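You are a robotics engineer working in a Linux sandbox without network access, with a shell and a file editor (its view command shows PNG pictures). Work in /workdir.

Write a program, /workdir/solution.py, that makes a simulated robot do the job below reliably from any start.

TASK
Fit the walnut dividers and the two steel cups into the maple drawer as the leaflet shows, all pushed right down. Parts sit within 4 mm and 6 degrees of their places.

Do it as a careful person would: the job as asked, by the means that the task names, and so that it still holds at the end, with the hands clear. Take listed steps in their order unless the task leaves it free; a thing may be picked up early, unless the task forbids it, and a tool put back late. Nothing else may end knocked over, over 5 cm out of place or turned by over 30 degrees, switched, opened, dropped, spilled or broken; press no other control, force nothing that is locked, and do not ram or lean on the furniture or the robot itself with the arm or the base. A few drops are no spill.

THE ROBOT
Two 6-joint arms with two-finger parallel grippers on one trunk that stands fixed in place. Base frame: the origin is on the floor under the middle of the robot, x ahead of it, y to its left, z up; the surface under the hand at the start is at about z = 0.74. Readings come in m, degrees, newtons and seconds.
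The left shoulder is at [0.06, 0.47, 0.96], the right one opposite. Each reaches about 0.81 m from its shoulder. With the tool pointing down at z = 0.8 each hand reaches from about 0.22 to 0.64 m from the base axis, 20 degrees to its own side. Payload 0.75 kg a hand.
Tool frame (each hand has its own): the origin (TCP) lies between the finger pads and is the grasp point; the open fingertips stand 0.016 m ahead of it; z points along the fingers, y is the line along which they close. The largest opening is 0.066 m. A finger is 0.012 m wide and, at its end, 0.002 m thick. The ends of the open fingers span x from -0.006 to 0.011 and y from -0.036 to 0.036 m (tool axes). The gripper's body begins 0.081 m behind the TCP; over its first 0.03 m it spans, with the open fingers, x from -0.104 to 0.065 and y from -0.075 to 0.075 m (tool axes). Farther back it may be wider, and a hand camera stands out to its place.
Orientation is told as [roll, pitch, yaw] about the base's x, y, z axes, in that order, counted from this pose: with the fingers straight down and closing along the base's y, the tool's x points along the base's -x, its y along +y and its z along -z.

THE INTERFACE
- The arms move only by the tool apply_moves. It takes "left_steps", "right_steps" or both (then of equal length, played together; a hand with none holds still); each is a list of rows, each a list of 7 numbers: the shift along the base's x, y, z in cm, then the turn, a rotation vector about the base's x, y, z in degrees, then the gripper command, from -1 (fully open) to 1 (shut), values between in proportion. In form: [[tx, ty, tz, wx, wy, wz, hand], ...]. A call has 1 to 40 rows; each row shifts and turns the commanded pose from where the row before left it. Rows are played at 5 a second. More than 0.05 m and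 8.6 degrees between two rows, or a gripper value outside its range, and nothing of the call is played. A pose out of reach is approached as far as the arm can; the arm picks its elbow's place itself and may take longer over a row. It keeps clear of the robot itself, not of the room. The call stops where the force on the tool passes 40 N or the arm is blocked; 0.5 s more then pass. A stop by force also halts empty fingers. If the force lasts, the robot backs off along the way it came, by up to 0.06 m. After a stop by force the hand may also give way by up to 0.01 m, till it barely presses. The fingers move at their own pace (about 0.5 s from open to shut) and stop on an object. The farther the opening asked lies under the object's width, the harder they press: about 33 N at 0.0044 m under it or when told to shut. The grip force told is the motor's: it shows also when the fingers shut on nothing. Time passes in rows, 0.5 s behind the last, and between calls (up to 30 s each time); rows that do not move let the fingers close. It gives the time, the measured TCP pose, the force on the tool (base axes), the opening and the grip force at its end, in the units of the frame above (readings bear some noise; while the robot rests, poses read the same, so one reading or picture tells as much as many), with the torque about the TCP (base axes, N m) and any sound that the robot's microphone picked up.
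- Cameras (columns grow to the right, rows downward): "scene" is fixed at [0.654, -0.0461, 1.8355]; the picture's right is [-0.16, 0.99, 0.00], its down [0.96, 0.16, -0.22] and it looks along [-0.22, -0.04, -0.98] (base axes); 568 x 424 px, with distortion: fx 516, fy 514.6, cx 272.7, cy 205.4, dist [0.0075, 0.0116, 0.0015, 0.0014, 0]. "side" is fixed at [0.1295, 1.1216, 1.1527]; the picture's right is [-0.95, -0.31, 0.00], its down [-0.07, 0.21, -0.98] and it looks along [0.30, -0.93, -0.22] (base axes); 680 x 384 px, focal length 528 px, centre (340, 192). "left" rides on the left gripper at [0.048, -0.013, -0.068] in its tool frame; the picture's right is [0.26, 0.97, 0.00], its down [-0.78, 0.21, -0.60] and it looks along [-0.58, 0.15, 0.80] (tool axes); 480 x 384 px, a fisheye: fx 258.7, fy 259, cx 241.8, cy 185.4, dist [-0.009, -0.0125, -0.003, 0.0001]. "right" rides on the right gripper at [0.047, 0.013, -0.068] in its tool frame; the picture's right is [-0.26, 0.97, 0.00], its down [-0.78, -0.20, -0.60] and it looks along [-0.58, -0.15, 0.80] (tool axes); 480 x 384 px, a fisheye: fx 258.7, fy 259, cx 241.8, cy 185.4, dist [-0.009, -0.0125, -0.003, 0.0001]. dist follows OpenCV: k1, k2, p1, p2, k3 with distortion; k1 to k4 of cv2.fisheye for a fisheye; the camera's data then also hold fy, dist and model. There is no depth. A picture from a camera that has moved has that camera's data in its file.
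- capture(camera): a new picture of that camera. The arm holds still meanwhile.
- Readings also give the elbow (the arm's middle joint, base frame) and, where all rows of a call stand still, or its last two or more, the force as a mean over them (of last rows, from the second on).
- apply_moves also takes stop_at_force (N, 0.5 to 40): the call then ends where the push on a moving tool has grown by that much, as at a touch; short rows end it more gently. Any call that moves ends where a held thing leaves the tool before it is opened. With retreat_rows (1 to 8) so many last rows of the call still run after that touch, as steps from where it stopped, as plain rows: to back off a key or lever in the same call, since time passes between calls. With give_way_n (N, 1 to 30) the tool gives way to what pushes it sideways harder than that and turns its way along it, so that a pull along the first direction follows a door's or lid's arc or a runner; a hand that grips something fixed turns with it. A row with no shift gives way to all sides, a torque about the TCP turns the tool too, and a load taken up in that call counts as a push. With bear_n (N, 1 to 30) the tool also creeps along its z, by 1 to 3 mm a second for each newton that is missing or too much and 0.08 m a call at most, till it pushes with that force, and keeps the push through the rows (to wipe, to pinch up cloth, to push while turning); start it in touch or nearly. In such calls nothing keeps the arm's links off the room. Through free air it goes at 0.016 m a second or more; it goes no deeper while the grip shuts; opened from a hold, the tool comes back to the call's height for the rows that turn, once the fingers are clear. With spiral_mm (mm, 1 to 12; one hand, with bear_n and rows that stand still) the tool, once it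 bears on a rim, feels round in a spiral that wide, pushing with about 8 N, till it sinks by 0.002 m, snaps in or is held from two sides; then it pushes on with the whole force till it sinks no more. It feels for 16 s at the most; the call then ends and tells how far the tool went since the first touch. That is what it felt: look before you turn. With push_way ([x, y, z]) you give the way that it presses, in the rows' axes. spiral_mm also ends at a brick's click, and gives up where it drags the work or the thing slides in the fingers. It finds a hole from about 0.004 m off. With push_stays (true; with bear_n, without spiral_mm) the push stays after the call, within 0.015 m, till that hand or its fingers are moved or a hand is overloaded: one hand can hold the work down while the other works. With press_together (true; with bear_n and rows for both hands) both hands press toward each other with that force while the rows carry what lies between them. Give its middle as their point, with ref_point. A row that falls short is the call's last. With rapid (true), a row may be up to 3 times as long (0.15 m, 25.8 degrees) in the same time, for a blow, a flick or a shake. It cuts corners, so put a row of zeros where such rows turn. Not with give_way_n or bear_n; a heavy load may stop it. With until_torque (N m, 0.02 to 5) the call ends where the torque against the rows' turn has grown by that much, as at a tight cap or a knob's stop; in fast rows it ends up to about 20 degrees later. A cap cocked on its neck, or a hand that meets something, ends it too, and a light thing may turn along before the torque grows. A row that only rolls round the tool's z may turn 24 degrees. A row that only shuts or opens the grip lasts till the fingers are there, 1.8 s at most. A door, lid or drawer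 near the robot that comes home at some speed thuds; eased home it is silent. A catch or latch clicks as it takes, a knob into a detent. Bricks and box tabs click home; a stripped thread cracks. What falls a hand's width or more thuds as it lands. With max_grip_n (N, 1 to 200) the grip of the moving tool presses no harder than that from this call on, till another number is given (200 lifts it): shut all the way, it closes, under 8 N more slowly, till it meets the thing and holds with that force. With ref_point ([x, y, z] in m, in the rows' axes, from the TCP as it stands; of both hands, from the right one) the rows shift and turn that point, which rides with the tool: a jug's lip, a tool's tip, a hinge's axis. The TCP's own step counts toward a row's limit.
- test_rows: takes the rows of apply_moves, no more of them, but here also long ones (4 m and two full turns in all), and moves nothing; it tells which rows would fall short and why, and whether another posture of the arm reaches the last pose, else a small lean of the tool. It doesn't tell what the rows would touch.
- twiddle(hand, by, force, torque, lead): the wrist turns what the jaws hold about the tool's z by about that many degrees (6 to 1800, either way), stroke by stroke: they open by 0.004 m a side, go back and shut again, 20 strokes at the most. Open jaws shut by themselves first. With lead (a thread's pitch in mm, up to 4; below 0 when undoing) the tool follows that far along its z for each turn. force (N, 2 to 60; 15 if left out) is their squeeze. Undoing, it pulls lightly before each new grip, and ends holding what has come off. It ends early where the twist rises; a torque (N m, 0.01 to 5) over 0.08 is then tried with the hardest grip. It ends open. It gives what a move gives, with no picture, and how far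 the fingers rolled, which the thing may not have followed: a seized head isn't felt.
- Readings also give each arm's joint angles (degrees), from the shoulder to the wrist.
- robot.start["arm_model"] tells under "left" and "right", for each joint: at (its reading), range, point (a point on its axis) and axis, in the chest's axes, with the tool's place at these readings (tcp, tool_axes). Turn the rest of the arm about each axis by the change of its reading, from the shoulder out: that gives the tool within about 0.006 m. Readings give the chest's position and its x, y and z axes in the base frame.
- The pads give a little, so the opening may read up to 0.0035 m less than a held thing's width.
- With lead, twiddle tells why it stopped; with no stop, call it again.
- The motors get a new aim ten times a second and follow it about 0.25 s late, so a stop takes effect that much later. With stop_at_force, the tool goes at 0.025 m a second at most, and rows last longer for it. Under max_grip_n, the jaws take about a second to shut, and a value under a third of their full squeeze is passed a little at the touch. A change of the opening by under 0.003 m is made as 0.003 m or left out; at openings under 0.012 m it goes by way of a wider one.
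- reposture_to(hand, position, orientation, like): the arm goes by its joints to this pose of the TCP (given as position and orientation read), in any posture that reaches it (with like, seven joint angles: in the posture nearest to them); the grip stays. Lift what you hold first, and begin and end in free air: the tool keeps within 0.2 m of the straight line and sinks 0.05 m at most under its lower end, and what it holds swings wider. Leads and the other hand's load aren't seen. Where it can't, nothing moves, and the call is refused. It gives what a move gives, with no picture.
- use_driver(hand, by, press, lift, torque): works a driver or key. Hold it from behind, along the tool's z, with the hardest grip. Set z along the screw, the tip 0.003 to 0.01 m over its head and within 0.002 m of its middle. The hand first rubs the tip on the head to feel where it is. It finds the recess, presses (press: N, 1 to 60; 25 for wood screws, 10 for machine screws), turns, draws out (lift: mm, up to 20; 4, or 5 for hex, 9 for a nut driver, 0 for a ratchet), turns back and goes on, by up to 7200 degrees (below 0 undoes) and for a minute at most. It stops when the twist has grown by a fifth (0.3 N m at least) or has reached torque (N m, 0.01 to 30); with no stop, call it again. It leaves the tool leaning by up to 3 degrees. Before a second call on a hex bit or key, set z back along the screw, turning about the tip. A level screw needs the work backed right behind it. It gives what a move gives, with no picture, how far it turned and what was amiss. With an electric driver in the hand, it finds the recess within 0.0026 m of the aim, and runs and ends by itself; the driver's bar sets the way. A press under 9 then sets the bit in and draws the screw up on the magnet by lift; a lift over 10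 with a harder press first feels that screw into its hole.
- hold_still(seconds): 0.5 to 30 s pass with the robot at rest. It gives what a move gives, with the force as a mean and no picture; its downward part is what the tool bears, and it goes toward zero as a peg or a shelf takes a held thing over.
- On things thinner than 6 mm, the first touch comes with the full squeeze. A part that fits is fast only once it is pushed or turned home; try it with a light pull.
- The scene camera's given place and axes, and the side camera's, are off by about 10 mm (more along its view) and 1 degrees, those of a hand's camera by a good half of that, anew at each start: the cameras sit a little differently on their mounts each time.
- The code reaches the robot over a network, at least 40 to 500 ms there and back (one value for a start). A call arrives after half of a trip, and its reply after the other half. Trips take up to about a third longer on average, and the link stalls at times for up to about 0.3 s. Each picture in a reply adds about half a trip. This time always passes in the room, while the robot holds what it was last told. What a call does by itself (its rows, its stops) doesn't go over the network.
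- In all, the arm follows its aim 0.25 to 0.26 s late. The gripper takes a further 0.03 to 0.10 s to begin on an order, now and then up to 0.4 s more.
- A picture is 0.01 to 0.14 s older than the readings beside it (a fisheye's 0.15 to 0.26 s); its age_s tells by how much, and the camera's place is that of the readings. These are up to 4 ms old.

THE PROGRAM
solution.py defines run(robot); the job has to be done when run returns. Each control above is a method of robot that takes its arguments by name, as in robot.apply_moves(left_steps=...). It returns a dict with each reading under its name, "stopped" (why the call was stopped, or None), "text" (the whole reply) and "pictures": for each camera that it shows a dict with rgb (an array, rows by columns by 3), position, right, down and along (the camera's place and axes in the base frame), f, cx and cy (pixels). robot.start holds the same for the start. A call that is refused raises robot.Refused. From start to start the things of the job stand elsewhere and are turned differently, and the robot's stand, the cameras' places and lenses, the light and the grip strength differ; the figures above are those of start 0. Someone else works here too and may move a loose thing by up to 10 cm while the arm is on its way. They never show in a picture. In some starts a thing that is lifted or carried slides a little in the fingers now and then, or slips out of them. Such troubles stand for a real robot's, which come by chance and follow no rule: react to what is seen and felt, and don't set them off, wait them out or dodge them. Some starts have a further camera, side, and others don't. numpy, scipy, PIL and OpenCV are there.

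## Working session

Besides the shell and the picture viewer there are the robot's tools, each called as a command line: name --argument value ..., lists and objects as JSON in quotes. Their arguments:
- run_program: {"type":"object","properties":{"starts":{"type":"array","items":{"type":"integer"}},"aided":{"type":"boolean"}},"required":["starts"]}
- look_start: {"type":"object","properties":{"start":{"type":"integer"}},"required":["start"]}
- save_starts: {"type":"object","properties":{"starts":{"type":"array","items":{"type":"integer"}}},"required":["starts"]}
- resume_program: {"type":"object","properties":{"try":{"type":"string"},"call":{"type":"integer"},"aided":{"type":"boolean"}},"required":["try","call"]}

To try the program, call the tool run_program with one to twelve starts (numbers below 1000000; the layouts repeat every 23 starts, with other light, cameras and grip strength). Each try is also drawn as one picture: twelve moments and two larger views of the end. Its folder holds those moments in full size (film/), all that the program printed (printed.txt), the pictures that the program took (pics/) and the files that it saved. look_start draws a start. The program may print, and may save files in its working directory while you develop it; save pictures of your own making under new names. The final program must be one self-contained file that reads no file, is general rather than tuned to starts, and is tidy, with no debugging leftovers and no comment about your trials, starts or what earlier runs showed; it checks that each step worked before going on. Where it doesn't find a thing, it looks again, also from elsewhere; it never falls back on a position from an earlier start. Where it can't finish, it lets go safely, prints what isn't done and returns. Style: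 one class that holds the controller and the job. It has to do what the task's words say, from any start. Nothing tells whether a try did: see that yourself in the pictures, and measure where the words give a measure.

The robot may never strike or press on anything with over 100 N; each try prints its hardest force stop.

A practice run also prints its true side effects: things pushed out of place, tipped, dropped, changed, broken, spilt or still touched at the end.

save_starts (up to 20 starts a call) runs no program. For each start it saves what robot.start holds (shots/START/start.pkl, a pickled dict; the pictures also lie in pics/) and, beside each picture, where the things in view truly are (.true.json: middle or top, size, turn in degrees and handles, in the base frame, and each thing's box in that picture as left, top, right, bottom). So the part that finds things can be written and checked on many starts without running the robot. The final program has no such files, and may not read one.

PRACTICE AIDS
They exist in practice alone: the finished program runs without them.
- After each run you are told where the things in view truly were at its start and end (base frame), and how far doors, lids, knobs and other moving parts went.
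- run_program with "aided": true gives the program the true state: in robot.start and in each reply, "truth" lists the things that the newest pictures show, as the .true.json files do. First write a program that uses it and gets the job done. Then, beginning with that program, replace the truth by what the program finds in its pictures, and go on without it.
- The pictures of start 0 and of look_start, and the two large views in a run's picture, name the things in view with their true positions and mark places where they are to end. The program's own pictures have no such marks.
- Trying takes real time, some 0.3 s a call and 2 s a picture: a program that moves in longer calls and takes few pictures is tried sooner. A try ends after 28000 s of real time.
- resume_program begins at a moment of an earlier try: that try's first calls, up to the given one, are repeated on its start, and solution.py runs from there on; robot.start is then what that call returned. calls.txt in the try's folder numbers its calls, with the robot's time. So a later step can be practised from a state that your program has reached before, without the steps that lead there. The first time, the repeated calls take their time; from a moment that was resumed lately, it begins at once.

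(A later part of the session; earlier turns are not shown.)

```bash
cd /workdir && cat src/a_head.py src/b_model.py src/c_eyes.py
```

```text
"""Fits the walnut dividers and the steel cups into the maple drawer, in the leaflet's order."""
from collections import Counter
from contextlib import suppress
from itertools import islice, permutations, product
from types import SimpleNamespace

import cv2
import numpy as np
from scipy.linalg import block_diag
from scipy.ndimage import gaussian_filter1d
from scipy.spatial.transform import Rotation

MM = 1e-3
DEG = np.pi / 180
TABLE, TABLE_SIZE = 0.74, np.array([0.61, 0.897])
MAT = np.array([0.18, 0.25])  # How far the grey mat under the drawer may reach from its middle.
AIR, MAPLE, WALNUT, PAINT, STEEL = range(5)

# The drawer in mm: u runs from its front to its back, v across it, both from the middle of its inside.
HALF_U, HALF_V, WALL, RIM, PLATE, FLOOR, GROOVE = 151.5, 111.5, 13.7, 74.5, 100.0, 9.0, 4.0
LONG_V, CROSS_U, SHORT_U = (-49.4, 18.8), 91.6, 30.0
PART_SIZES = {"long": (308, 12, 50), "cross": (228, 7, 50), "medium": (92, 7, 50),
              "short": (61, 7, 50), "cup": (54, 54, 72)}
SHEET = 1.2
NAMES = {"long": "long divider", "cross": "notched cross divider", "medium": "medium divider", "short": "short divider",
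         "cup": "steel cup", "drawer": "drawer", "leaflet": "leaflet",
         "long rest": "rest of the long dividers", "short rest": "rest of the short dividers"}
WEIGHTS = {"long": 1.2, "cross": 0.5, "medium": 0.2, "short": 0.15, "cup": 1.0}
# The leaflet's steps: kind, u, v, turn in degrees, and the heights over its seat at which the part meets an edge.
PLACES = [("long", 0, LONG_V[0], 0, [65.5]), ("long", 0, LONG_V[1], 0, [65.5]),
          ("cross", CROSS_U, 0, 90, [65.5, 50, 24]), ("cross", -CROSS_U, 0, 90, [65.5, 50, 24]),
          ("medium", SHORT_U, 68.6, 90, [65.5, 50]), ("medium", -SHORT_U, 68.6, 90, [65.5, 50]),
          ("short", SHORT_U, -15.3, 90, [50]), ("short", -SHORT_U, -83.9, 90, [65.5, 50]),
          ("cup", 123.3, -83.4, 0, [65.5, 50]), ("cup", -123.3, -83.4, 0, [65.5, 50])]
# The rests: half length and half width, and the dividers that stand on each.
RESTS = {"long rest": ((105, 100), [("long", 0, 79.7), ("long", 0, 26.8), ("cross", 0, -26.0), ("cross", 0, -78.8)]),
         "short rest": ((110, 45), [("medium", 55, 27.5), ("medium", 55, -27.5), ("short", -70, 27.5), ("short", -70, -27.5)])}

CELL = 3 * MM
CHART = np.stack(np.meshgrid(np.arange(0.12, 0.96, CELL), np.arange(-0.69, 0.69, CELL), [TABLE], indexing="ij"), -1)[:, :, 0]

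JOINT_AXES = np.eye(3)[[2, 1, 1, 2, 1, 2]]
JOINT_RANGE = np.array([[-100, -60, 16, -120, 15, -168], [100, 76, 155, 120, 120, 168]]) * DEG
# Each joint's friction, and what it gains in friction and in sag for a metre of the hand's leverage.
FRICTION, DRAG, SAG = np.array([[0.085, 0.03, 0.34, 0.15, 0.14, 0.12], [0, 1.65, 0, 0, 0, 0], [0, 2.67, 0.96, 2.76, 3.68, 0]]) * DEG
FULL_GAP = 66 * MM
HOVER = 32 * MM
FLARE = 6 * MM  # How far down the mouths of grooves and notches are wider than the rest.
GRIP = np.dtype([("pose", float, (4, 4)), ("width", float), ("cost", float)])


class Failure(Exception):
    """The job cannot be finished."""


class Setback(Failure):
    """A step did not work, but the job may go on after a new look."""


class Record(SimpleNamespace):
    """Named values; two records are equal only if they are the same one."""
    __eq__, __ne__, __hash__ = object.__eq__, object.__ne__, object.__hash__


def frame(rotation=np.eye(3), position=(0, 0, 0)):
    pose = np.eye(4)
    pose[:3, :3], pose[:3, 3] = rotation, position
    return pose


def shift(x=0.0, y=0.0, z=0.0):
    return frame(position=(x, y, z))


def turn(x=0.0, y=0.0, z=0.0):
    return frame(cv2.Rodrigues(np.array([x, y, z], float))[0])


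def inverse(pose):
    return np.linalg.inv(pose)


def apply(pose, points):
    return points @ pose[:3, :3].T + pose[:3, 3]


def motion(twist, pivot=np.zeros(3)):
    """The rigid motion that turns about pivot by twist[3:] and shifts it by twist[:3]."""
    return shift(*(pivot + twist[:3])) @ turn(*twist[3:]) @ shift(*-pivot)


def twist_between(start, end):
    """Shift and rotation vector, in base axes, from one pose to another."""
    return np.r_[end[:3, 3] - start[:3, 3], Rotation.from_matrix(end[:3, :3] @ start[:3, :3].T).as_rotvec()]


def carry(pose, pivot):
    """Maps a twist in the axes of pose, about its origin, to base axes about pivot."""
    matrix = np.kron(np.eye(2), pose[:3, :3])
    matrix[:3, 3:] = np.cross(pose[:3, :3].T, pivot - pose[:3, 3]).T
    return matrix


def ramp(value, low, high):
    return np.clip((value - low) / (high - low), 0, 1)


def upright(pose):
    return pose[2, 2] > 0.98


def spin(kind):
    """The turns about a part's axes that move its corners by one unit of length."""
    size = np.array(PART_SIZES[kind]) * MM
    return 2 / np.sqrt(size @ size - size ** 2)


def camera_pose(picture):
    axes = np.array([picture["right"], picture["down"], picture["along"]], float).T
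    return frame(Rotation.from_matrix(axes).as_matrix(), picture["position"])


def project(picture, points):
    """Pixels of points that are given in the camera's axes."""
    x, y, z = np.moveaxis(points, -1, 0)
    k = picture.get("dist", np.zeros(5))
    if picture.get("model") == "fisheye":
        radius = np.hypot(x, y) + 1e-12
        angle = np.minimum(np.arctan2(radius, z), 1.5)
        gain = angle * np.polyval([*k[3::-1], 1], angle ** 2) / radius
        a, b = x * gain, y * gain
    else:
        x, y = x / np.maximum(z, MM), y / np.maximum(z, MM)
        square = np.minimum(x * x + y * y, 2)
        gain = np.polyval([k[4], k[1], k[0], 1], square)
        a = x * gain + 2 * k[2] * x * y + k[3] * (square + 2 * x * x)
        b = y * gain + k[2] * (square + 2 * y * y) + 2 * k[3] * x * y
    return np.stack([picture["f"] * a + picture["cx"],
                     picture.get("fy", picture["f"]) * b + picture["cy"]], -1)


def bulk(blocks):
    """A shape that is only avoided, from boxes (x0, x1, y0, y1, z0, z1 in mm)."""
    return Record(boxes=np.array(blocks, float).reshape(-1, 3, 2).transpose(0, 2, 1) * MM)


def solid(blocks, cuts, radius):
    """A shape that is also looked for: blocks minus cuts, with points along its outer edges, which are rounded by radius."""
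    boxes = np.array([*blocks, *cuts], float) * MM
    grid = [np.unique(boxes[:, 2 * a:2 * a + 2]) for a in range(3)]
    filled = np.zeros([len(g) + 1 for g in grid], bool)
    for i, box in enumerate(boxes):
        cells = [slice(*np.searchsorted(grid[a], box[2 * a:2 * a + 2]) + 1) for a in range(3)]
        filled[tuple(cells)] = i < len(blocks)
    points, ways, outs, labels, ranks = [], [], [], [], []
    for a in range(3):
        b, c = (a + 1) % 3, (a + 2) % 3
        cell = filled.transpose(a, b, c)
        code = cell[:, :-1, :-1] + 2 * cell[:, 1:, :-1] + 4 * cell[:, :-1, 1:] + 8 * cell[:, 1:, 1:]
        for j, k in np.ndindex(code.shape[1:]):
            changes = np.flatnonzero(np.diff(code[:, j, k]))
            for first, last in zip(changes, changes[1:]):
                if out := {1: (1, 1), 2: (-1, 1), 4: (1, -1), 8: (-1, -1)}.get(code[first + 1, j, k]):
                    count = max(1, round((grid[a][last] - grid[a][first]) / (1.5 * MM)))
                    line = np.zeros((count, 3))
                    line[:, a] = np.linspace(grid[a][first], grid[a][last], 2 * count + 1)[1::2]
                    line[:, b], line[:, c] = grid[b][j], grid[c][k]
                    points.append(line)
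                    ways.append(np.tile(np.eye(3)[a], (count, 1)))
                    outs.append(np.tile(out @ np.eye(3)[[b, c]], (count, 1)))
                    labels.append(np.full(count, len(labels)))
                    ranks.append(np.arange(count) - count // 2)
    cover, left = [], filled.copy()
    while left.any():
        low = np.argwhere(left)[0]
        high = low + 1
        for a in (2, 0, 1):
            while filled[tuple(map(slice, low, high + np.eye(3, dtype=int)[a]))].all():
                high[a] += 1
        left[tuple(map(slice, low, high))] = False
        cover.append([[grid[a][corner[a] - 1] for a in range(3)] for corner in (low, high)])
    return Record(boxes=np.array(cover), points=np.vstack(points), ways=np.vstack(ways), outs=np.vstack(outs), radius=radius,
                  labels=np.concatenate(labels), ranks=np.concatenate(ranks))


def block(x, y, z):
    return (-x / 2, x / 2, -y / 2, y / 2, -z / 2, z / 2)


def make_shapes():
    u, v = HALF_U + WALL, HALF_V + WALL
    cuts = {
        "drawer": [(-HALF_U, HALF_U, -HALF_V, HALF_V, FLOOR, RIM),
                   *[(-HALF_U - GROOVE, HALF_U + GROOVE, at - 6.7, at + 6.7, FLOOR, RIM) for at in LONG_V],
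                   *[(at - 4.3, at + 4.3, -HALF_V - GROOVE, HALF_V + GROOVE, FLOOR, RIM)
                     for at in (-CROSS_U, -SHORT_U, SHORT_U, CROSS_U)]],
        "long": [*[(at - 4.2, at + 4.2, -6, 6, -0.5, 25) for at in (-CROSS_U, CROSS_U)],
                 *[(at - 4.2, at + 4.2, y, y + 3, -25, 25) for at in (-SHORT_U, SHORT_U) for y in (-6, 3)]],
        "cross": [(at - 6.9, at + 6.9, -3.5, 3.5, -25, 1) for at in LONG_V],
        "cup": [(-25.8, 25.8, -25.8, 25.8, -34.8, 36)]}
    shapes = {kind: solid([block(*size)], cuts.get(kind, ()), 0.8 * MM) for kind, size in PART_SIZES.items()}
    shapes["drawer"] = solid([(-u, u, -v, v, 0, RIM), (-u - 18.8, -u, -137, 137, 0, PLATE)], cuts["drawer"], 0.25 * MM)
    shapes["leaflet"] = bulk([(-97 + 15.2 * i, 97 - 4 * i, -210, 210, 0, 26.5 * (i + 1)) for i in range(10)])
    shapes["table"] = bulk([(-500, 1500, -1200, 1200, -740, 0), (-500, 150, -1200, 1200, 0, 130)])
    shapes["forearm"] = bulk([(-35, 35, -40, 40, -40, 300)])
    for kind, ((length, width), slots) in RESTS.items():
        lugs = [(x + along, y + side * (PART_SIZES[part][1] / 2 + 4.5)) for part, x, y in slots for side in (-1, 1)
                for along in ((-80, 80) if kind == "long rest" else (0,))]
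        shapes[kind] = bulk([(-length, length, -width, width, 0, 6), *[(x - 12, x + 12, y - 3, y + 3, 0, 18) for x, y in lugs]])
    return shapes


def hand_shape(gap, fingers=True, sweep=0):
    """The gripper with its cameras in tool axes, and the room that it takes to draw back by sweep mm."""
    slices = [(-4, 8, 3, 11, 16), (-6, 10, 5, 6, 11), (-9, 11, 8, -1, 6), (-12, 12, 11, -9, -1),
              (-16, 14, 15, -18, -9), (-20, 17, 20, -30, -18), (-25, 22, 25, -42, -30), (-27, 31, 28, -81, -42)]
    half = gap / 2 / MM
    blades = [(x0, x1, *sorted([side * half, side * (half + y)]), z0, z1)
              for x0, x1, y, z0, z1 in slices for side in (-1, 1)]
    body = [(-27, 27, -75, 75, -108, -81), (40, 66, -27, 27, -92, -62), (-110, -30, -22, 22, -148, -97), (-35, 35, -35, 35, -225, -108)]
    return bulk(np.subtract(blades * fingers + body, (0, 0, 0, 0, sweep, 0)))


def openings(width):
    """The openings with which to approach a grip of some width and to let it go."""
    return min(width + 28 * MM, FULL_GAP), width + 7 * MM


def distance(shape, poses, other, other_pose):
    """A lower bound on the gap between shape, at each of poses, and another shape."""
    relative = inverse(other_pose) @ np.reshape(poses, (-1, 4, 4))
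    own = relative[:, :3, :3].transpose(0, 2, 1)
    crossed = np.cross(own[:, :, None], np.eye(3)).reshape(-1, 9, 3) + [1e-9, 0, 0]
    axes = np.concatenate([own, np.broadcast_to(np.eye(3), own.shape),
                           crossed / np.linalg.norm(crossed, axis=2, keepdims=True)], 1)
    turned = axes @ relative[:, :3, :3]
    middles = turned @ shape.boxes.mean(1).T + axes @ relative[:, :3, 3:]
    halves = np.abs(turned) @ np.diff(shape.boxes, axis=1)[:, 0].T / 2
    gaps = np.full(len(relative), np.inf)
    for low, high in other.boxes:
        apart = np.abs(middles - (axes @ (low + high) / 2)[..., None]) - halves - (np.abs(axes) @ (high - low) / 2)[..., None]
        gaps = np.minimum(gaps, apart.max(1).min(1))
    return gaps


def forward(arm, angles):
    """The tool's pose, how it moves with each joint, and the forearm's pose."""
    pose, joints = shift(*arm.shoulder), []
    for axis, angle, link in zip(JOINT_AXES, angles, arm.links):
        pose = pose @ turn(*axis * angle)
        joints.append(pose)
        pose = pose @ shift(z=link)
    axes = np.array([joint[:3, :3] @ axis for joint, axis in zip(joints, JOINT_AXES)])
    levers = pose[:3, 3] - np.array(joints)[:, :3, 3]
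    return pose, np.c_[np.cross(axes, levers), axes].T, joints[2]


def command(arm, angles, leads):
    """The pose to ask for so that the soft joints stop at angles, coming from below (lead 1) or above (-1); and their friction."""
    pose, levers, _ = forward(arm, angles)
    leverage = np.cross(levers[3:].T, 0.1 * pose[:3, 2])[:, 2] - levers[2]
    friction = FRICTION + DRAG * np.abs(leverage)
    aim = forward(arm, angles - SAG * leverage + leads * friction)[0]
    return motion(arm.bias, aim[:3, 3]) @ aim, friction


def backward(arm, poses):
    """Joint angles for tool poses; the elbow is straight for those out of reach."""
    upper, fore, hand = arm.links[[1, 2, 4]]
    x, y, z = np.moveaxis(poses[..., :3, 3] - hand * poses[..., :3, 2] - arm.shoulder, -1, 0)
    waist = np.arctan2(y, x)
    elbow = np.arccos(np.clip((x * x + y * y + z * z - upper ** 2 - fore ** 2) / (2 * upper * fore), -1, 1))
    lift = np.arctan2(np.hypot(x, y), z) - np.arctan2(fore * np.sin(elbow), upper + fore * np.cos(elbow))
    forearm = Rotation.from_euler("ZY", np.stack([waist, lift + elbow], -1).reshape(-1, 2)).as_matrix()
    wrist = forearm.reshape(*waist.shape, 3, 3).swapaxes(-1, -2) @ poses[..., :3, :3]
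    return np.stack([waist, lift, elbow, np.arctan2(wrist[..., 1, 2], wrist[..., 0, 2]),
                     np.arccos(np.clip(wrist[..., 2, 2], -1, 1)), np.arctan2(wrist[..., 2, 1], -wrist[..., 2, 0])], -1)


def strain(arm, poses):
    """A cost that grows as poses near the arm's limits, and is infinite beyond them."""
    angles = backward(arm, poses)
    spare = np.minimum(angles - JOINT_RANGE[0], JOINT_RANGE[1] - angles).min(-1) / DEG
    return np.where(spare > 0, 2 * ramp(spare, 18, 0) ** 2, np.inf)


NOWHERE = shift(z=-1)
MEETINGS = np.array([shift(x, y, TABLE + z) @ turn(y=-tip * DEG) @ turn(z=yaw * DEG) for x, y, z, tip, yaw in
                     product((0.36, 0.42), (-0.06, 0, 0.06), (0.17, 0.22), (0, 25), range(0, 360, 20))])

class DrawerFitter:
    """Keeps one estimate of the arms, cameras and things, corrects it by every picture, and does the job."""

    def __init__(self, robot):
        self.robot = robot
        self.shapes = make_shapes()
        self.nodes, self.doubt = [], np.zeros((0, 0))
        self.arms = [self.add_arm(name, side) for name, side in (("left", 1), ("right", -1))]
        self.scene = self.add("camera", None, camera_pose(robot.start["pictures"]["scene"]), 8, 0.8,
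                              name="scene", gain=None)
        self.add("table", None, shift(z=TABLE), 0, 0)
        self.drawer, self.parts, self.things, self.table_top = None, [], [], None
        self.shunned, self.strays, self.nearest_x = [], [], 0.0
< truncated lines 304-438 >
...h - 4, reach + 4.01, 0.5), inverse(camera.local), [], []
            for shot, side in product(shots, (1, -1)):
                ends = (lines + [0, shot.gap / 2, 0]) * [1, side, 1]
                way = np.repeat(ends[:, 1] - ends[:, 0], 16, 0)
                points = np.repeat(ends[:, 0], 16, 0) + way * np.tile(np.linspace(0, 1, 16), 2)[:, None]
                pixels, ahead, inside, *moved = (project(shot.picture, apply(back, each)) for each in (
                    points, points + 0.01 * way, ends.mean((0, 1)), *(points - 1e-5 * np.eye(3)[:, None])))
                normal = (ahead - pixels)[:, ::-1] * [-1, 1]
                normal *= (np.sign((normal * (pixels - inside)).sum(1)) / np.linalg.norm(normal, axis=1))[:, None]
                slope = ((np.array(moved) - pixels) * normal).sum(2).T / 1e-5
                slopes.append(np.c_[slope, np.cross(points, slope)])
                colours = cv2.remap(shot.image, (pixels[:, None] + offsets[:, None] * normal[:, None]).astype(np.float32), None,
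                                    cv2.INTER_LINEAR, borderMode=cv2.BORDER_REPLICATE)
                change = np.linalg.norm(np.gradient(colours, axis=1), axis=2)
                peak = (change > np.roll(change, 1, 1)) & (change >= np.roll(change, -1, 1)) & (np.abs(offsets) <= reach)
                dark = self.materials(colours)[AIR]
                strengths.append(peak * ramp(change, 0.01, 0.05) * np.roll(dark, 6, 1) * (1 - np.roll(dark, -6, 1)))
            deviations = np.repeat([shifts * MM, turns * DEG], 3)
            camera.local = motion(deviations * self.search(np.vstack(slopes) * deviations, offsets, np.vstack(strengths))) @ camera.local
        self.refresh()
        for shot in shots:
            shot.clear = self.finger_mask(shot.picture, camera.local, shot.gap)

    @staticmethod
    def materials(colours):
        """How well colours suit each material; the first entry is for the dark robot."""
        logs = np.log(colours + 0.025)
        light, red, yellow = logs[..., 1], logs[..., 0] - logs[..., 1], logs[..., 1] - logs[..., 2]
        hue, blur = red - yellow * (0.8 - 0.33 * np.minimum(yellow, 1.2)), 0.06 * ramp(light, -1.2, -2.4)
        maple = ramp(yellow, 0.14, 0.27) * ramp(hue - blur, 0.04, -0.02) * ramp(light, -3.0, -2.3)
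        walnut = ramp(red, 0.04, 0.1) * ramp(hue + blur, -0.035, 0.015) * ramp(light + 1.5 * np.minimum(red, 0.4), 0.45, 0.15)
        paint = ramp(yellow, 0.36, 0.24) * ramp(light, -1.1, -0.7) * ramp(red, -0.09, -0.03)
        steel = ramp(yellow, 0.42, 0.28) * ramp(red, 0.3, 0.2)
        dark = ramp(light, -0.7, -1.0) * ramp(red + yellow, 0.5, 0.35)
        return np.stack([dark, maple, walnut, paint, steel])

    @staticmethod
    def finish(thing, hit, axis):
        """Material and rough brightness of points on a thing's faces, which are square to its given axes."""
        x, y, z = np.abs(hit.T) / MM
        upward = np.abs(thing.pose[2, axis]) > 0.7
        if thing.kind == "drawer":
            paint = hit[:, 0] / MM < 0.01 - HALF_U - WALL
            beyond = np.maximum(x - HALF_U, y - HALF_V)
            groove = (z < RIM - 0.01) & (beyond > 0.01) & (beyond < WALL / 2)
            shade = np.where(groove, 0.4, np.where(upward, np.where(z > 20, 1.0, 0.8), 0.62))
            return np.where(paint, PAINT, MAPLE), np.where(paint, np.where(upward, 1.4, 0.9), shade)
        if thing.kind == "cup":
            return STEEL, np.where((axis == 2) & (z > 30), 1.2, 0.4 + 0.3 * (upward & (axis < 2)))
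        if thing.kind not in PART_SIZES:
            return MAPLE if thing.kind in RESTS else AIR, 0
        groove = (y < 5.9) & (x < 150) & (thing.kind == "long")
        return WALNUT, np.where(upward & ((z > 24) | (axis < 2)), 0.38 - 0.2 * groove * (axis < 2), np.where(groove, 0.15, 0.21))

    def surfaces(self, camera, targets, more=()):
        """For rays from a camera through targets: distance, material, shade and face number of the first hit."""
        nearest = np.full(len(targets), np.inf)
        material, shade, face, grazing = (np.zeros(len(targets), kind) for kind in (int, float, float, bool))
        things = [self.drawer, *self.parts, *more, camera.parent and self.other(camera.parent)]
        for number, thing in enumerate(filter(None, things)):
            back = inverse(thing.pose)
            start = apply(back, camera.pose[:3, 3])
            way = apply(back, targets) - start
            slope = 1 / np.where(np.abs(way) < 1e-12, 1e-12, way).T[:, :, None]
            low, high = (thing.shape.boxes - start).transpose(1, 2, 0)[:, :, None]
            enter = np.minimum(low * slope, high * slope)
            near = enter.max(0)
            near[(near > np.maximum(low * slope, high * slope).min(0)) | (near < 0)] = np.inf
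            box = near.argmin(1)
            rays = np.flatnonzero(near[np.arange(len(box)), box] < nearest)
            nearest[rays] = near[rays, box[rays]]
            axis = enter[:, rays, box[rays]].argmax(0)
            hit = start + way[rays] * nearest[rays, None]
            face[rays] = 10 * number + 3 * axis + 1.5 + hit[np.arange(len(rays)), axis]
            material[rays], shade[rays] = self.finish(thing, hit, axis)
            grazing[rays] = (np.abs(way[rays, axis]) < 0.17 * np.linalg.norm(way[rays], axis=1)) & (material[rays] == WALNUT)
        return nearest, material, shade, face, grazing

    def outline(self, shot, bodies, spacing):
        """The edge points of bodies that the camera should see, and what should lie on either side of them."""
        points = np.vstack([apply(body.pose, body.shape.points) for body in bodies])
        ways, outs = np.hstack([np.array([body.shape.ways, body.shape.outs]) @ body.pose[:3, :3].T for body in bodies])
        labels = np.concatenate([body.shape.labels + 1000 * i for i, body in enumerate(bodies)])
        ranks = np.concatenate([body.shape.ranks for body in bodies])
        back, origin = inverse(shot.camera.pose), shot.camera.pose[:3, 3]
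        pixels = project(shot.picture, apply(back, points))
        tangent = project(shot.picture, apply(back, points + 1.5 * MM * ways)) - pixels
        step = np.linalg.norm(tangent, axis=1) + 1e-9
        column, row = np.clip(np.round(pixels), 0, np.array(shot.clear.shape[::-1]) - 1).astype(int).T
        keep = shot.clear[row, column] & (step > 0.25) & (ranks % np.clip(np.round(spacing / step), 1, 50) == 0)
        keep[keep] = self.surfaces(shot.camera, points[keep])[0] > 0.998
        points, labels, pixels, tangent = points[keep], labels[keep], pixels[keep], tangent[keep] / step[keep, None]
        normal = tangent[:, ::-1] * [-1, 1]
        slope = np.stack([((project(shot.picture, apply(back, points + 1e-5 * e)) - pixels) * normal).sum(1)
                          for e in np.eye(3)], 1) / 1e-5
        probes = points + np.array([-2.6, -0.3, 0.3, 2.6])[:, None, None] * slope / (slope ** 2).sum(1)[:, None]
        _, material, shade, face, grazing = (v.reshape(4, -1) for v in self.surfaces(shot.camera, probes.reshape(-1, 3)))
        same = np.abs(np.diff(face, axis=0)) < 1e-5
        real = ((material[0] != material[3]) | (np.abs(shade[0] - shade[3]) > 0.05)) & ~same[1]
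        sweep, moves = np.c_[slope, np.cross(points - origin, slope)], np.zeros((len(points), len(self.doubt)))
        for i, body in enumerate(bodies):
            moves[labels // 1000 == i] = sweep[labels // 1000 == i] @ (self.levers(body, origin) - self.levers(shot.camera, origin))
        scale, radius = np.linalg.norm(slope, axis=1), np.array([body.shape.radius for body in bodies])[labels // 1000]
        inset = radius * scale * np.interp((outs[keep] * slope).sum(1) / scale, (-2, -1, -0.6, 0.6, 1, 2), (-1, 0, -0.15, 0.15, 0, 1))
        edges = dict(pixels=pixels - inset[:, None] * normal, tangent=tangent, normal=normal, labels=labels, moves=moves,
                     alone=same[0] & same[2] & ~grazing.any(0), faint=grazing.any(0), scale=scale, material=material[::3].T,
                     near_arms=shot.near_arms[row, column][keep] > 0,
                     sign=np.sign(shade[3] - shade[0]) * ~(grazing | np.isin(material, (AIR, STEEL)))[::3].any(0))
        return Record(**{name: values[real] for name, values in edges.items()})

    def candidates(self, shot, edges, reach):
        """Offsets across each edge point, the strength of fitting picture edges there, and how much a lack of them tells."""
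        offsets = np.arange(-reach - 3, reach + 3.01, 0.5)
        places = (edges.pixels[:, None, None] + offsets[:, None, None] * edges.normal[:, None, None]
                  + np.arange(-2, 3)[:, None] * edges.tangent[:, None, None]).astype(np.float32)
        places = places.reshape(len(places), -1, 2)
        colours = cv2.remap(shot.image, places, None, cv2.INTER_LINEAR, borderMode=cv2.BORDER_REPLICATE)
        colours = colours.reshape(len(places), len(offsets), 5, 3).mean(2)
        clear = cv2.remap(shot.clear.astype(np.uint8), places[:, 2::5], None, cv2.INTER_NEAREST)
        level = gaussian_filter1d(colours.mean(2), 5, axis=1) + 0.12
        change = np.gradient(colours, 0.5, axis=1)
        bright = change.mean(2)
        tint = np.linalg.norm(change - bright[..., None] * colours / (colours.mean(2, keepdims=True) + 0.02), axis=2)
        unknown = np.isin(edges.material, (AIR, STEEL))
        mixed = edges.material[:, :1] != edges.material[:, 1:]
        response = np.hypot(bright, np.where(mixed, 1, 0.5) * tint)
        suits, rows, sides = self.materials(colours), np.arange(len(places)), []
        for side, roll in ((0, 5), (1, -5)):
            own, other = edges.material[:, side], edges.material[:, 1 - side]
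            suit = np.where((own == AIR)[:, None], 1 - 0.7 * suits[other, rows] * (other != STEEL)[:, None], suits[own, rows])
            sides.append(np.roll(0.15 + 0.85 * suit, roll, 1))
        fitting = sides[0] * sides[1]
        before, after = np.roll(response, 1, 1), np.roll(response, -1, 1)
        peak = (response > before) & (response >= after) & (np.abs(offsets) <= reach) & (clear > 0)
        peak &= response > 0.6 * np.maximum(np.roll(response, 4, 1), np.roll(response, -4, 1))
        contrast = (response / level / 0.03) ** 2
        strength = peak * contrast / (1 + contrast) * fitting * np.where(edges.sign[:, None] * bright < 0, np.where(mixed, 0.8, 0.45), 1)
        exact = offsets + 0.25 * (before - after) / np.minimum(before - 2 * response + after, -1e-9)
        middle = len(offsets) // 2
        hidden = ((suits[0][:, [middle - 5, middle + 5]] > 0.5) & ~unknown).any(1) & edges.near_arms
        telling = ~hidden * np.where(edges.faint, 0.3, 1 - 0.7 * fitting[:, middle] * ~unknown.all(1))
        return offsets, strength, np.where(peak, exact, 0), telling

    @staticmethod
    def search(moves, offsets, strength):
        """The step, in standard deviations, that puts the most edge points on picture edges."""
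        _, sizes, basis = np.linalg.svd(moves / np.sqrt(len(moves)), full_matrices=False)
        basis = basis[:np.clip((sizes > 0.4).sum(), 1, 7)]
        moves, size, rows = moves @ basis.T, len(basis), np.arange(len(moves))
        products = (moves[:, :, None] * moves[:, None]).reshape(len(moves), -1)
        tables = {}
        for blur in (5.0, 3.0, 1.8, 1.0):
            mass, pull = (gaussian_filter1d(values, 2 * blur, axis=1, mode="constant") * 5 * blur
                          for values in (strength, strength * offsets))
            tables[blur] = mass, pull / (mass + 1e-9)

        def cells(guesses):
            return np.clip(np.round((guesses @ moves.T - offsets[0]) * 2), 0, len(offsets) - 1).astype(int)

        def best(guesses, blur, count):
            scores = np.minimum(tables[blur][0][rows, cells(guesses)], 1).sum(1) - 1.5 * (guesses ** 2).sum(1)
            return guesses[np.argsort(-scores)[:count]]

        def improve(guesses, blurs):
            for blur in blurs:
                index = cells(guesses)
                mass, pull = (table[rows, index] for table in tables[blur])
                weight = mass / (mass + 0.25) / (3 * blur) ** 2
                normal = (weight @ products).reshape(-1, size, size) + np.eye(size)
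                guesses = np.linalg.solve(normal, ((weight * pull) @ moves)[..., None])[..., 0]
            return guesses

        random = np.random.default_rng(0)
        soft = np.linalg.cholesky(np.linalg.inv(moves.T @ moves / len(moves) / 16 + np.eye(size)))
        guesses = np.vstack([np.zeros(size), best(random.normal(size=(1500, size)), 3.0, 120)])
        guesses = np.vstack([improve(guesses[:40], (5.0, 5.0)), guesses])
        for _ in range(3):
            leaders = best(improve(guesses, (3.0, 3.0, 1.8, 1.8, 1.8, 1.0, 1.0)), 1.0, 12)
            guesses = np.vstack([leaders, np.repeat(leaders, 9, 0) + random.normal(size=(108, size)) @ soft.T])
        return leaders[0] @ basis

    def fit(self, shot, bodies):
        """Corrects the estimate by the edges of bodies in a picture, and gives the share of them that is there."""
        root, total = np.linalg.cholesky(self.doubt + 1e-14 * np.eye(len(self.doubt))), np.zeros(len(self.doubt))
        unit = np.eye(len(total))
        for stage in ("wide", "near", 2.5, 1.5, 1.5):
            edges = self.outline(shot, bodies, 7 if isinstance(stage, str) else 4.5)
            if len(edges.pixels) < 10:
                return 0.0
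            moves = edges.moves @ root
            if isinstance(stage, str):
                scope = unit if stage == "wide" else np.linalg.cholesky(np.linalg.inv(unit + moves.T @ moves / len(moves) / 25))
                reach = int(np.clip(2.5 * np.percentile(np.linalg.norm(moves @ scope, axis=1), 80) + 2, 4, 45))
                step = scope @ self.search(moves @ scope, *self.candidates(shot, edges, reach)[:2])
            else:
                _, strength, exact, telling = self.candidates(shot, edges, 3)
                choice = (strength * np.exp(-0.5 * (exact / stage) ** 2)).argmax(1)
                found, offset = (values[np.arange(len(choice)), choice] for values in (strength, exact))
                _, edge, crowd = np.unique(edges.labels, return_inverse=True, return_counts=True)
                bevel = np.hypot(0.12, 0.2 * MM * edges.scale)
                trust = found ** 2 * np.where(edges.alone, 1, 0.15) / (0.45 ** 2 + crowd[edge] * bevel ** 2)
                step = np.zeros(len(total))
                for _ in range(4):
                    miss = offset - moves @ step
                    weighted = moves.T * trust / (1 + (miss / (0.35 + bevel) / stage) ** 2) ** 2
                    step = np.linalg.solve(weighted @ moves + unit, weighted @ offset - total)
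                hit = (found > 0.25) & (np.abs(miss) < 0.8 + 1.5 * bevel)
            self.nudge(root @ step)
            total += step
        self.doubt = root @ np.linalg.solve(weighted @ moves + unit, root.T)
        return hit.sum() / (np.maximum(hit, telling).sum() + 3)
```

```bash
cd /workdir && cat src/b_model.py; sed -n 1,60p src/c_eyes.py
```

```text
class DrawerFitter:
    """Keeps one estimate of the arms, cameras and things, corrects it by every picture, and does the job."""

    def __init__(self, robot):
        self.robot = robot
        self.shapes = make_shapes()
        self.nodes, self.doubt = [], np.zeros((0, 0))
        self.arms = [self.add_arm(name, side) for name, side in (("left", 1), ("right", -1))]
        self.scene = self.add("camera", None, camera_pose(robot.start["pictures"]["scene"]), 8, 0.8,
                              name="scene", gain=None)
        self.add("table", None, shift(z=TABLE), 0, 0)
        self.drawer, self.parts, self.things, self.table_top = None, [], [], None
        self.shunned, self.strays, self.nearest_x = [], [], 0.0
        self.places = [Record(kind=kind, part=None, mouth=gates[0] * MM, gates=np.array(gates) * MM,
                              local=shift(u * MM, v * MM, (FLOOR + PART_SIZES[kind][2] / 2) * MM) @ turn(z=yaw * DEG))
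                       for kind, u, v, yaw, gates in PLACES]

    # The estimate: a tree of poses with one covariance, six numbers for each node.

    def add(self, kind, parent, local, shifts, turns, **more):
        first = len(self.doubt)
        node = Record(slot=slice(first, first + 6), kind=kind, shape=self.shapes.get(kind), **more)
        self.nodes.append(node)
        self.doubt = block_diag(self.doubt, np.zeros((6, 6)))
        self.settle(node, parent, local, shifts, turns)
        return node

    def add_arm(self, name, side):
        start = self.robot.start
        model = start["arm_model"][name]
        shoulder, elbow, wrist, tool = *np.array(model["point"])[[1, 3, 5]], np.array(model["tcp"])
        upper, fore, hand = np.linalg.norm([elbow - shoulder, wrist - elbow, tool - wrist], axis=1)
        arm = Record(shoulder=shoulder + start["chest position"], links=np.array([0, upper, fore, 0, hand, 0]))
        reading = self.reading(start, name)
        angles = backward(arm, reading)
        arm = self.add("hand", None, reading, 0, 0, name=name, side=side, **vars(arm), angles=angles, errors=np.zeros(6),
                       bias=np.zeros(6), leads=np.array([0, 0.4, 0.4, 0, 0.4, 0]), gap=start[name + "_finger_gap"], grip=-1.0,
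                       held=None, width=0.0, intended=None)
        arm.aim = command(arm, angles, arm.leads)[0]
        self.doubt[arm.slot, arm.slot] += np.diag(np.array([1.5, 1.5, 2, 2, 2, 2]) * DEG) ** 2
        mount = inverse(reading) @ camera_pose(start["pictures"][name])
        arm.camera = self.add("camera", arm, mount, 0.5, 0, name=name, gain=None)
        swing = np.linalg.inv(carry(mount, np.zeros(3)))[:, 3:] * 0.6 * DEG
        self.doubt[arm.camera.slot, arm.camera.slot] += swing @ swing.T
        return arm

    @staticmethod
    def reading(reply, name):
        rotation = Rotation.from_euler("xyz", reply[name + "_orientation"], degrees=True).as_matrix()
        return frame(rotation @ np.diag([-1.0, 1, -1]), reply[name + "_position"])

    def settle(self, node, parent, local, shifts, turns):
        """Starts a node's estimate afresh, with deviations in mm and degrees along its own axes."""
        node.parent, node.local = parent, local
        self.doubt[node.slot], self.doubt[:, node.slot] = 0, 0
        self.unsettle(node, shifts, turns)
        self.refresh()

    def unsettle(self, node, shifts, turns):
        self.doubt[node.slot, node.slot] += np.diag(np.r_[np.ones(3) * shifts * MM, np.ones(3) * turns * DEG] ** 2 + 1e-14)

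    def refresh(self):
        for node in self.nodes:
            if node.kind == "hand":
                node.local, node.levers, node.forearm = forward(node, node.angles + node.errors)
                node.shape = hand_shape(node.gap)
        for node in self.nodes:
            node.pose, parent = node.local, node.parent
            while parent:
                node.pose, parent = parent.local @ node.pose, parent.parent

    def levers(self, node, pivot):
        """How a node moves about pivot with each number of the estimate."""
        matrix = np.zeros((6, len(self.doubt)))
        while node:
            matrix[:, node.slot] = (carry(shift(*node.pose[:3, 3]), pivot) @ node.levers if node.kind == "hand"
                                    else carry(node.pose, pivot))
            node = node.parent
        return matrix

    def nudge(self, step):
        for node in self.nodes:
            if node.kind == "hand":
                node.errors = node.errors + step[node.slot]
            else:
                node.local = node.local @ motion(step[node.slot])
        self.refresh()

    def remember(self):
        return [(node, dict(vars(node))) for node in self.nodes], self.doubt.copy()

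    def recall(self, memory):
        for node, state in memory[0]:
            vars(node).update(state)
        self.doubt = memory[1].copy()

    def family(self, node):
        """The visible things that move as one with a node."""
        return [node] * (node.kind not in RESTS) + [part for part in self.parts if part.parent is node]

    # Seeing: the things' modelled edges are fitted to the edges in a picture.

    def shoot(self, camera, picture=None):
        """Takes a picture and scales its colours so that lit maple has a green of 1."""
        picture = picture or self.robot.capture(camera=camera.name)["pictures"][camera.name]
        image = cv2.GaussianBlur(picture["rgb"].astype(np.float32), (0, 0), 0.7)
        colours = image[::3, ::3].reshape(-1, 3)
        red, yellow = -np.diff(np.log(colours + 3)).T
        maple = (red > 0.05) & (red < 0.36) & (yellow > 0.25) & (yellow < 0.66) & (yellow > 1.25 * red) & (colours[:, 1] > 70)
        if camera.gain is None or maple.mean() > 0.15:
            camera.gain = np.full(3, 140.0)
            if maple.sum() > 200:
                maple &= yellow > np.percentile(yellow[maple], 80) - 0.14
                green = np.percentile(colours[maple, 1], 85)
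                maple &= colours[:, 1] > 0.75 * green
                camera.gain = green * np.exp([np.median(red[maple]) - 0.18, 0, 0.38 - np.median(yellow[maple])])
        near_arms = np.full(image.shape[:2], bool(camera.parent), np.uint8)
        if camera.parent:
            clear = self.finger_mask(picture, camera.local, camera.parent.gap)
            self.doubt[camera.parent.slot, camera.parent.slot] += np.eye(6) * (0.03 * DEG) ** 2
        else:
            clear = np.pad(np.ones(np.subtract(image.shape[:2], 8), bool), 4)
            for arm in self.arms:
                joints = np.array([arm.shoulder, arm.forearm[:3, 3], *apply(arm.pose, np.array([(0, 0, -0.2), (0, 0, -0.05)]))])
                cv2.polylines(near_arms, [project(picture, apply(inverse(camera.pose), joints)).astype(np.int32)], False, 1, 170)
        return Record(camera=camera, picture=picture, clear=clear, near_arms=near_arms, gap=camera.parent and camera.parent.gap,
                      image=image / camera.gain.astype(np.float32))

    @staticmethod
    def finger_mask(picture, mount, gap):
        """Which pixels of a hand camera are free of its fingers and of the lens's rim."""
        clear = np.zeros(picture["rgb"].shape[:2], np.uint8)
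        cv2.circle(clear, (round(picture["cx"]), round(picture["cy"])), round(1.02 * picture["f"]), 1, -1)
        blade = [(6.5, 1.1, 16), (6.5, 0, 16), (-2.4, 0, 14.4), (17, 23, -36), (17, 6, -36), (-26, 6, -45), (-26, 23, -45)]
        knuckle = [(18 + 11 * np.cos(a), y, -50 + 11 * np.sin(a)) for a in np.arange(12) * np.pi / 6 for y in (6, 26)]
        root = [(x, y, z) for x in (-27, 14) for y in (6, 25) for z in (-45, -85)]
        for hull in map(np.array, (blade, knuckle, root)):
            dense = (hull[:, None, None] + (hull - hull[:, None])[:, :, None] * np.linspace(0, 1, 5)[:, None]).reshape(-1, 3)
            for side in (-1, 1):
                pixels = project(picture, apply(inverse(mount), (dense * MM + [0, gap / 2, 0]) * [1, side, 1]))
                cv2.fillConvexPoly(clear, cv2.convexHull(np.round(pixels).astype(np.int32)), 0)
        return cv2.erode(clear, np.ones((9, 9), np.uint8), borderValue=0) > 0

    def calibrate(self, camera, shots):
        """Shifts a hand camera's estimate until the fingers' modelled outlines lie on those in its pictures."""
        lines = np.array([[[8.18, 4.81, 11.88], [13.93, 15.75, -15.21]], [[-4.34, 0.69, 9.61], [-15.13, 3.58, -21.25]]]) * MM
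        for reach, shifts, turns in ((70, 8, 1), (50, 8, 1), (35, 6, 0.7), (20, 4, 0.5), (8, 1.5, 0.3), (4, 0.5, 0.2)):
            offsets, back, slopes, strengths = np.arange(-reach - 4, reach + 4.01, 0.5), inverse(camera.local), [], []
            for shot, side in product(shots, (1, -1)):
                ends = (lines + [0, shot.gap / 2, 0]) * [1, side, 1]
                way = np.repeat(ends[:, 1] - ends[:, 0], 16, 0)
                points = np.repeat(ends[:, 0], 16, 0) + way * np.tile(np.linspace(0, 1, 16), 2)[:, None]
                pixels, ahead, inside, *moved = (project(shot.picture, apply(back, each)) for each in (
                    points, points + 0.01 * way, ends.mean((0, 1)), *(points - 1e-5 * np.eye(3)[:, None])))
                normal = (ahead - pixels)[:, ::-1] * [-1, 1]
                normal *= (np.sign((normal * (pixels - inside)).sum(1)) / np.linalg.norm(normal, axis=1))[:, None]
                slope = ((np.array(moved) - pixels) * normal).sum(2).T / 1e-5
                slopes.append(np.c_[slope, np.cross(points, slope)])
                colours = cv2.remap(shot.image, (pixels[:, None] + offsets[:, None] * normal[:, None]).astype(np.float32), None,
                                    cv2.INTER_LINEAR, borderMode=cv2.BORDER_REPLICATE)
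```

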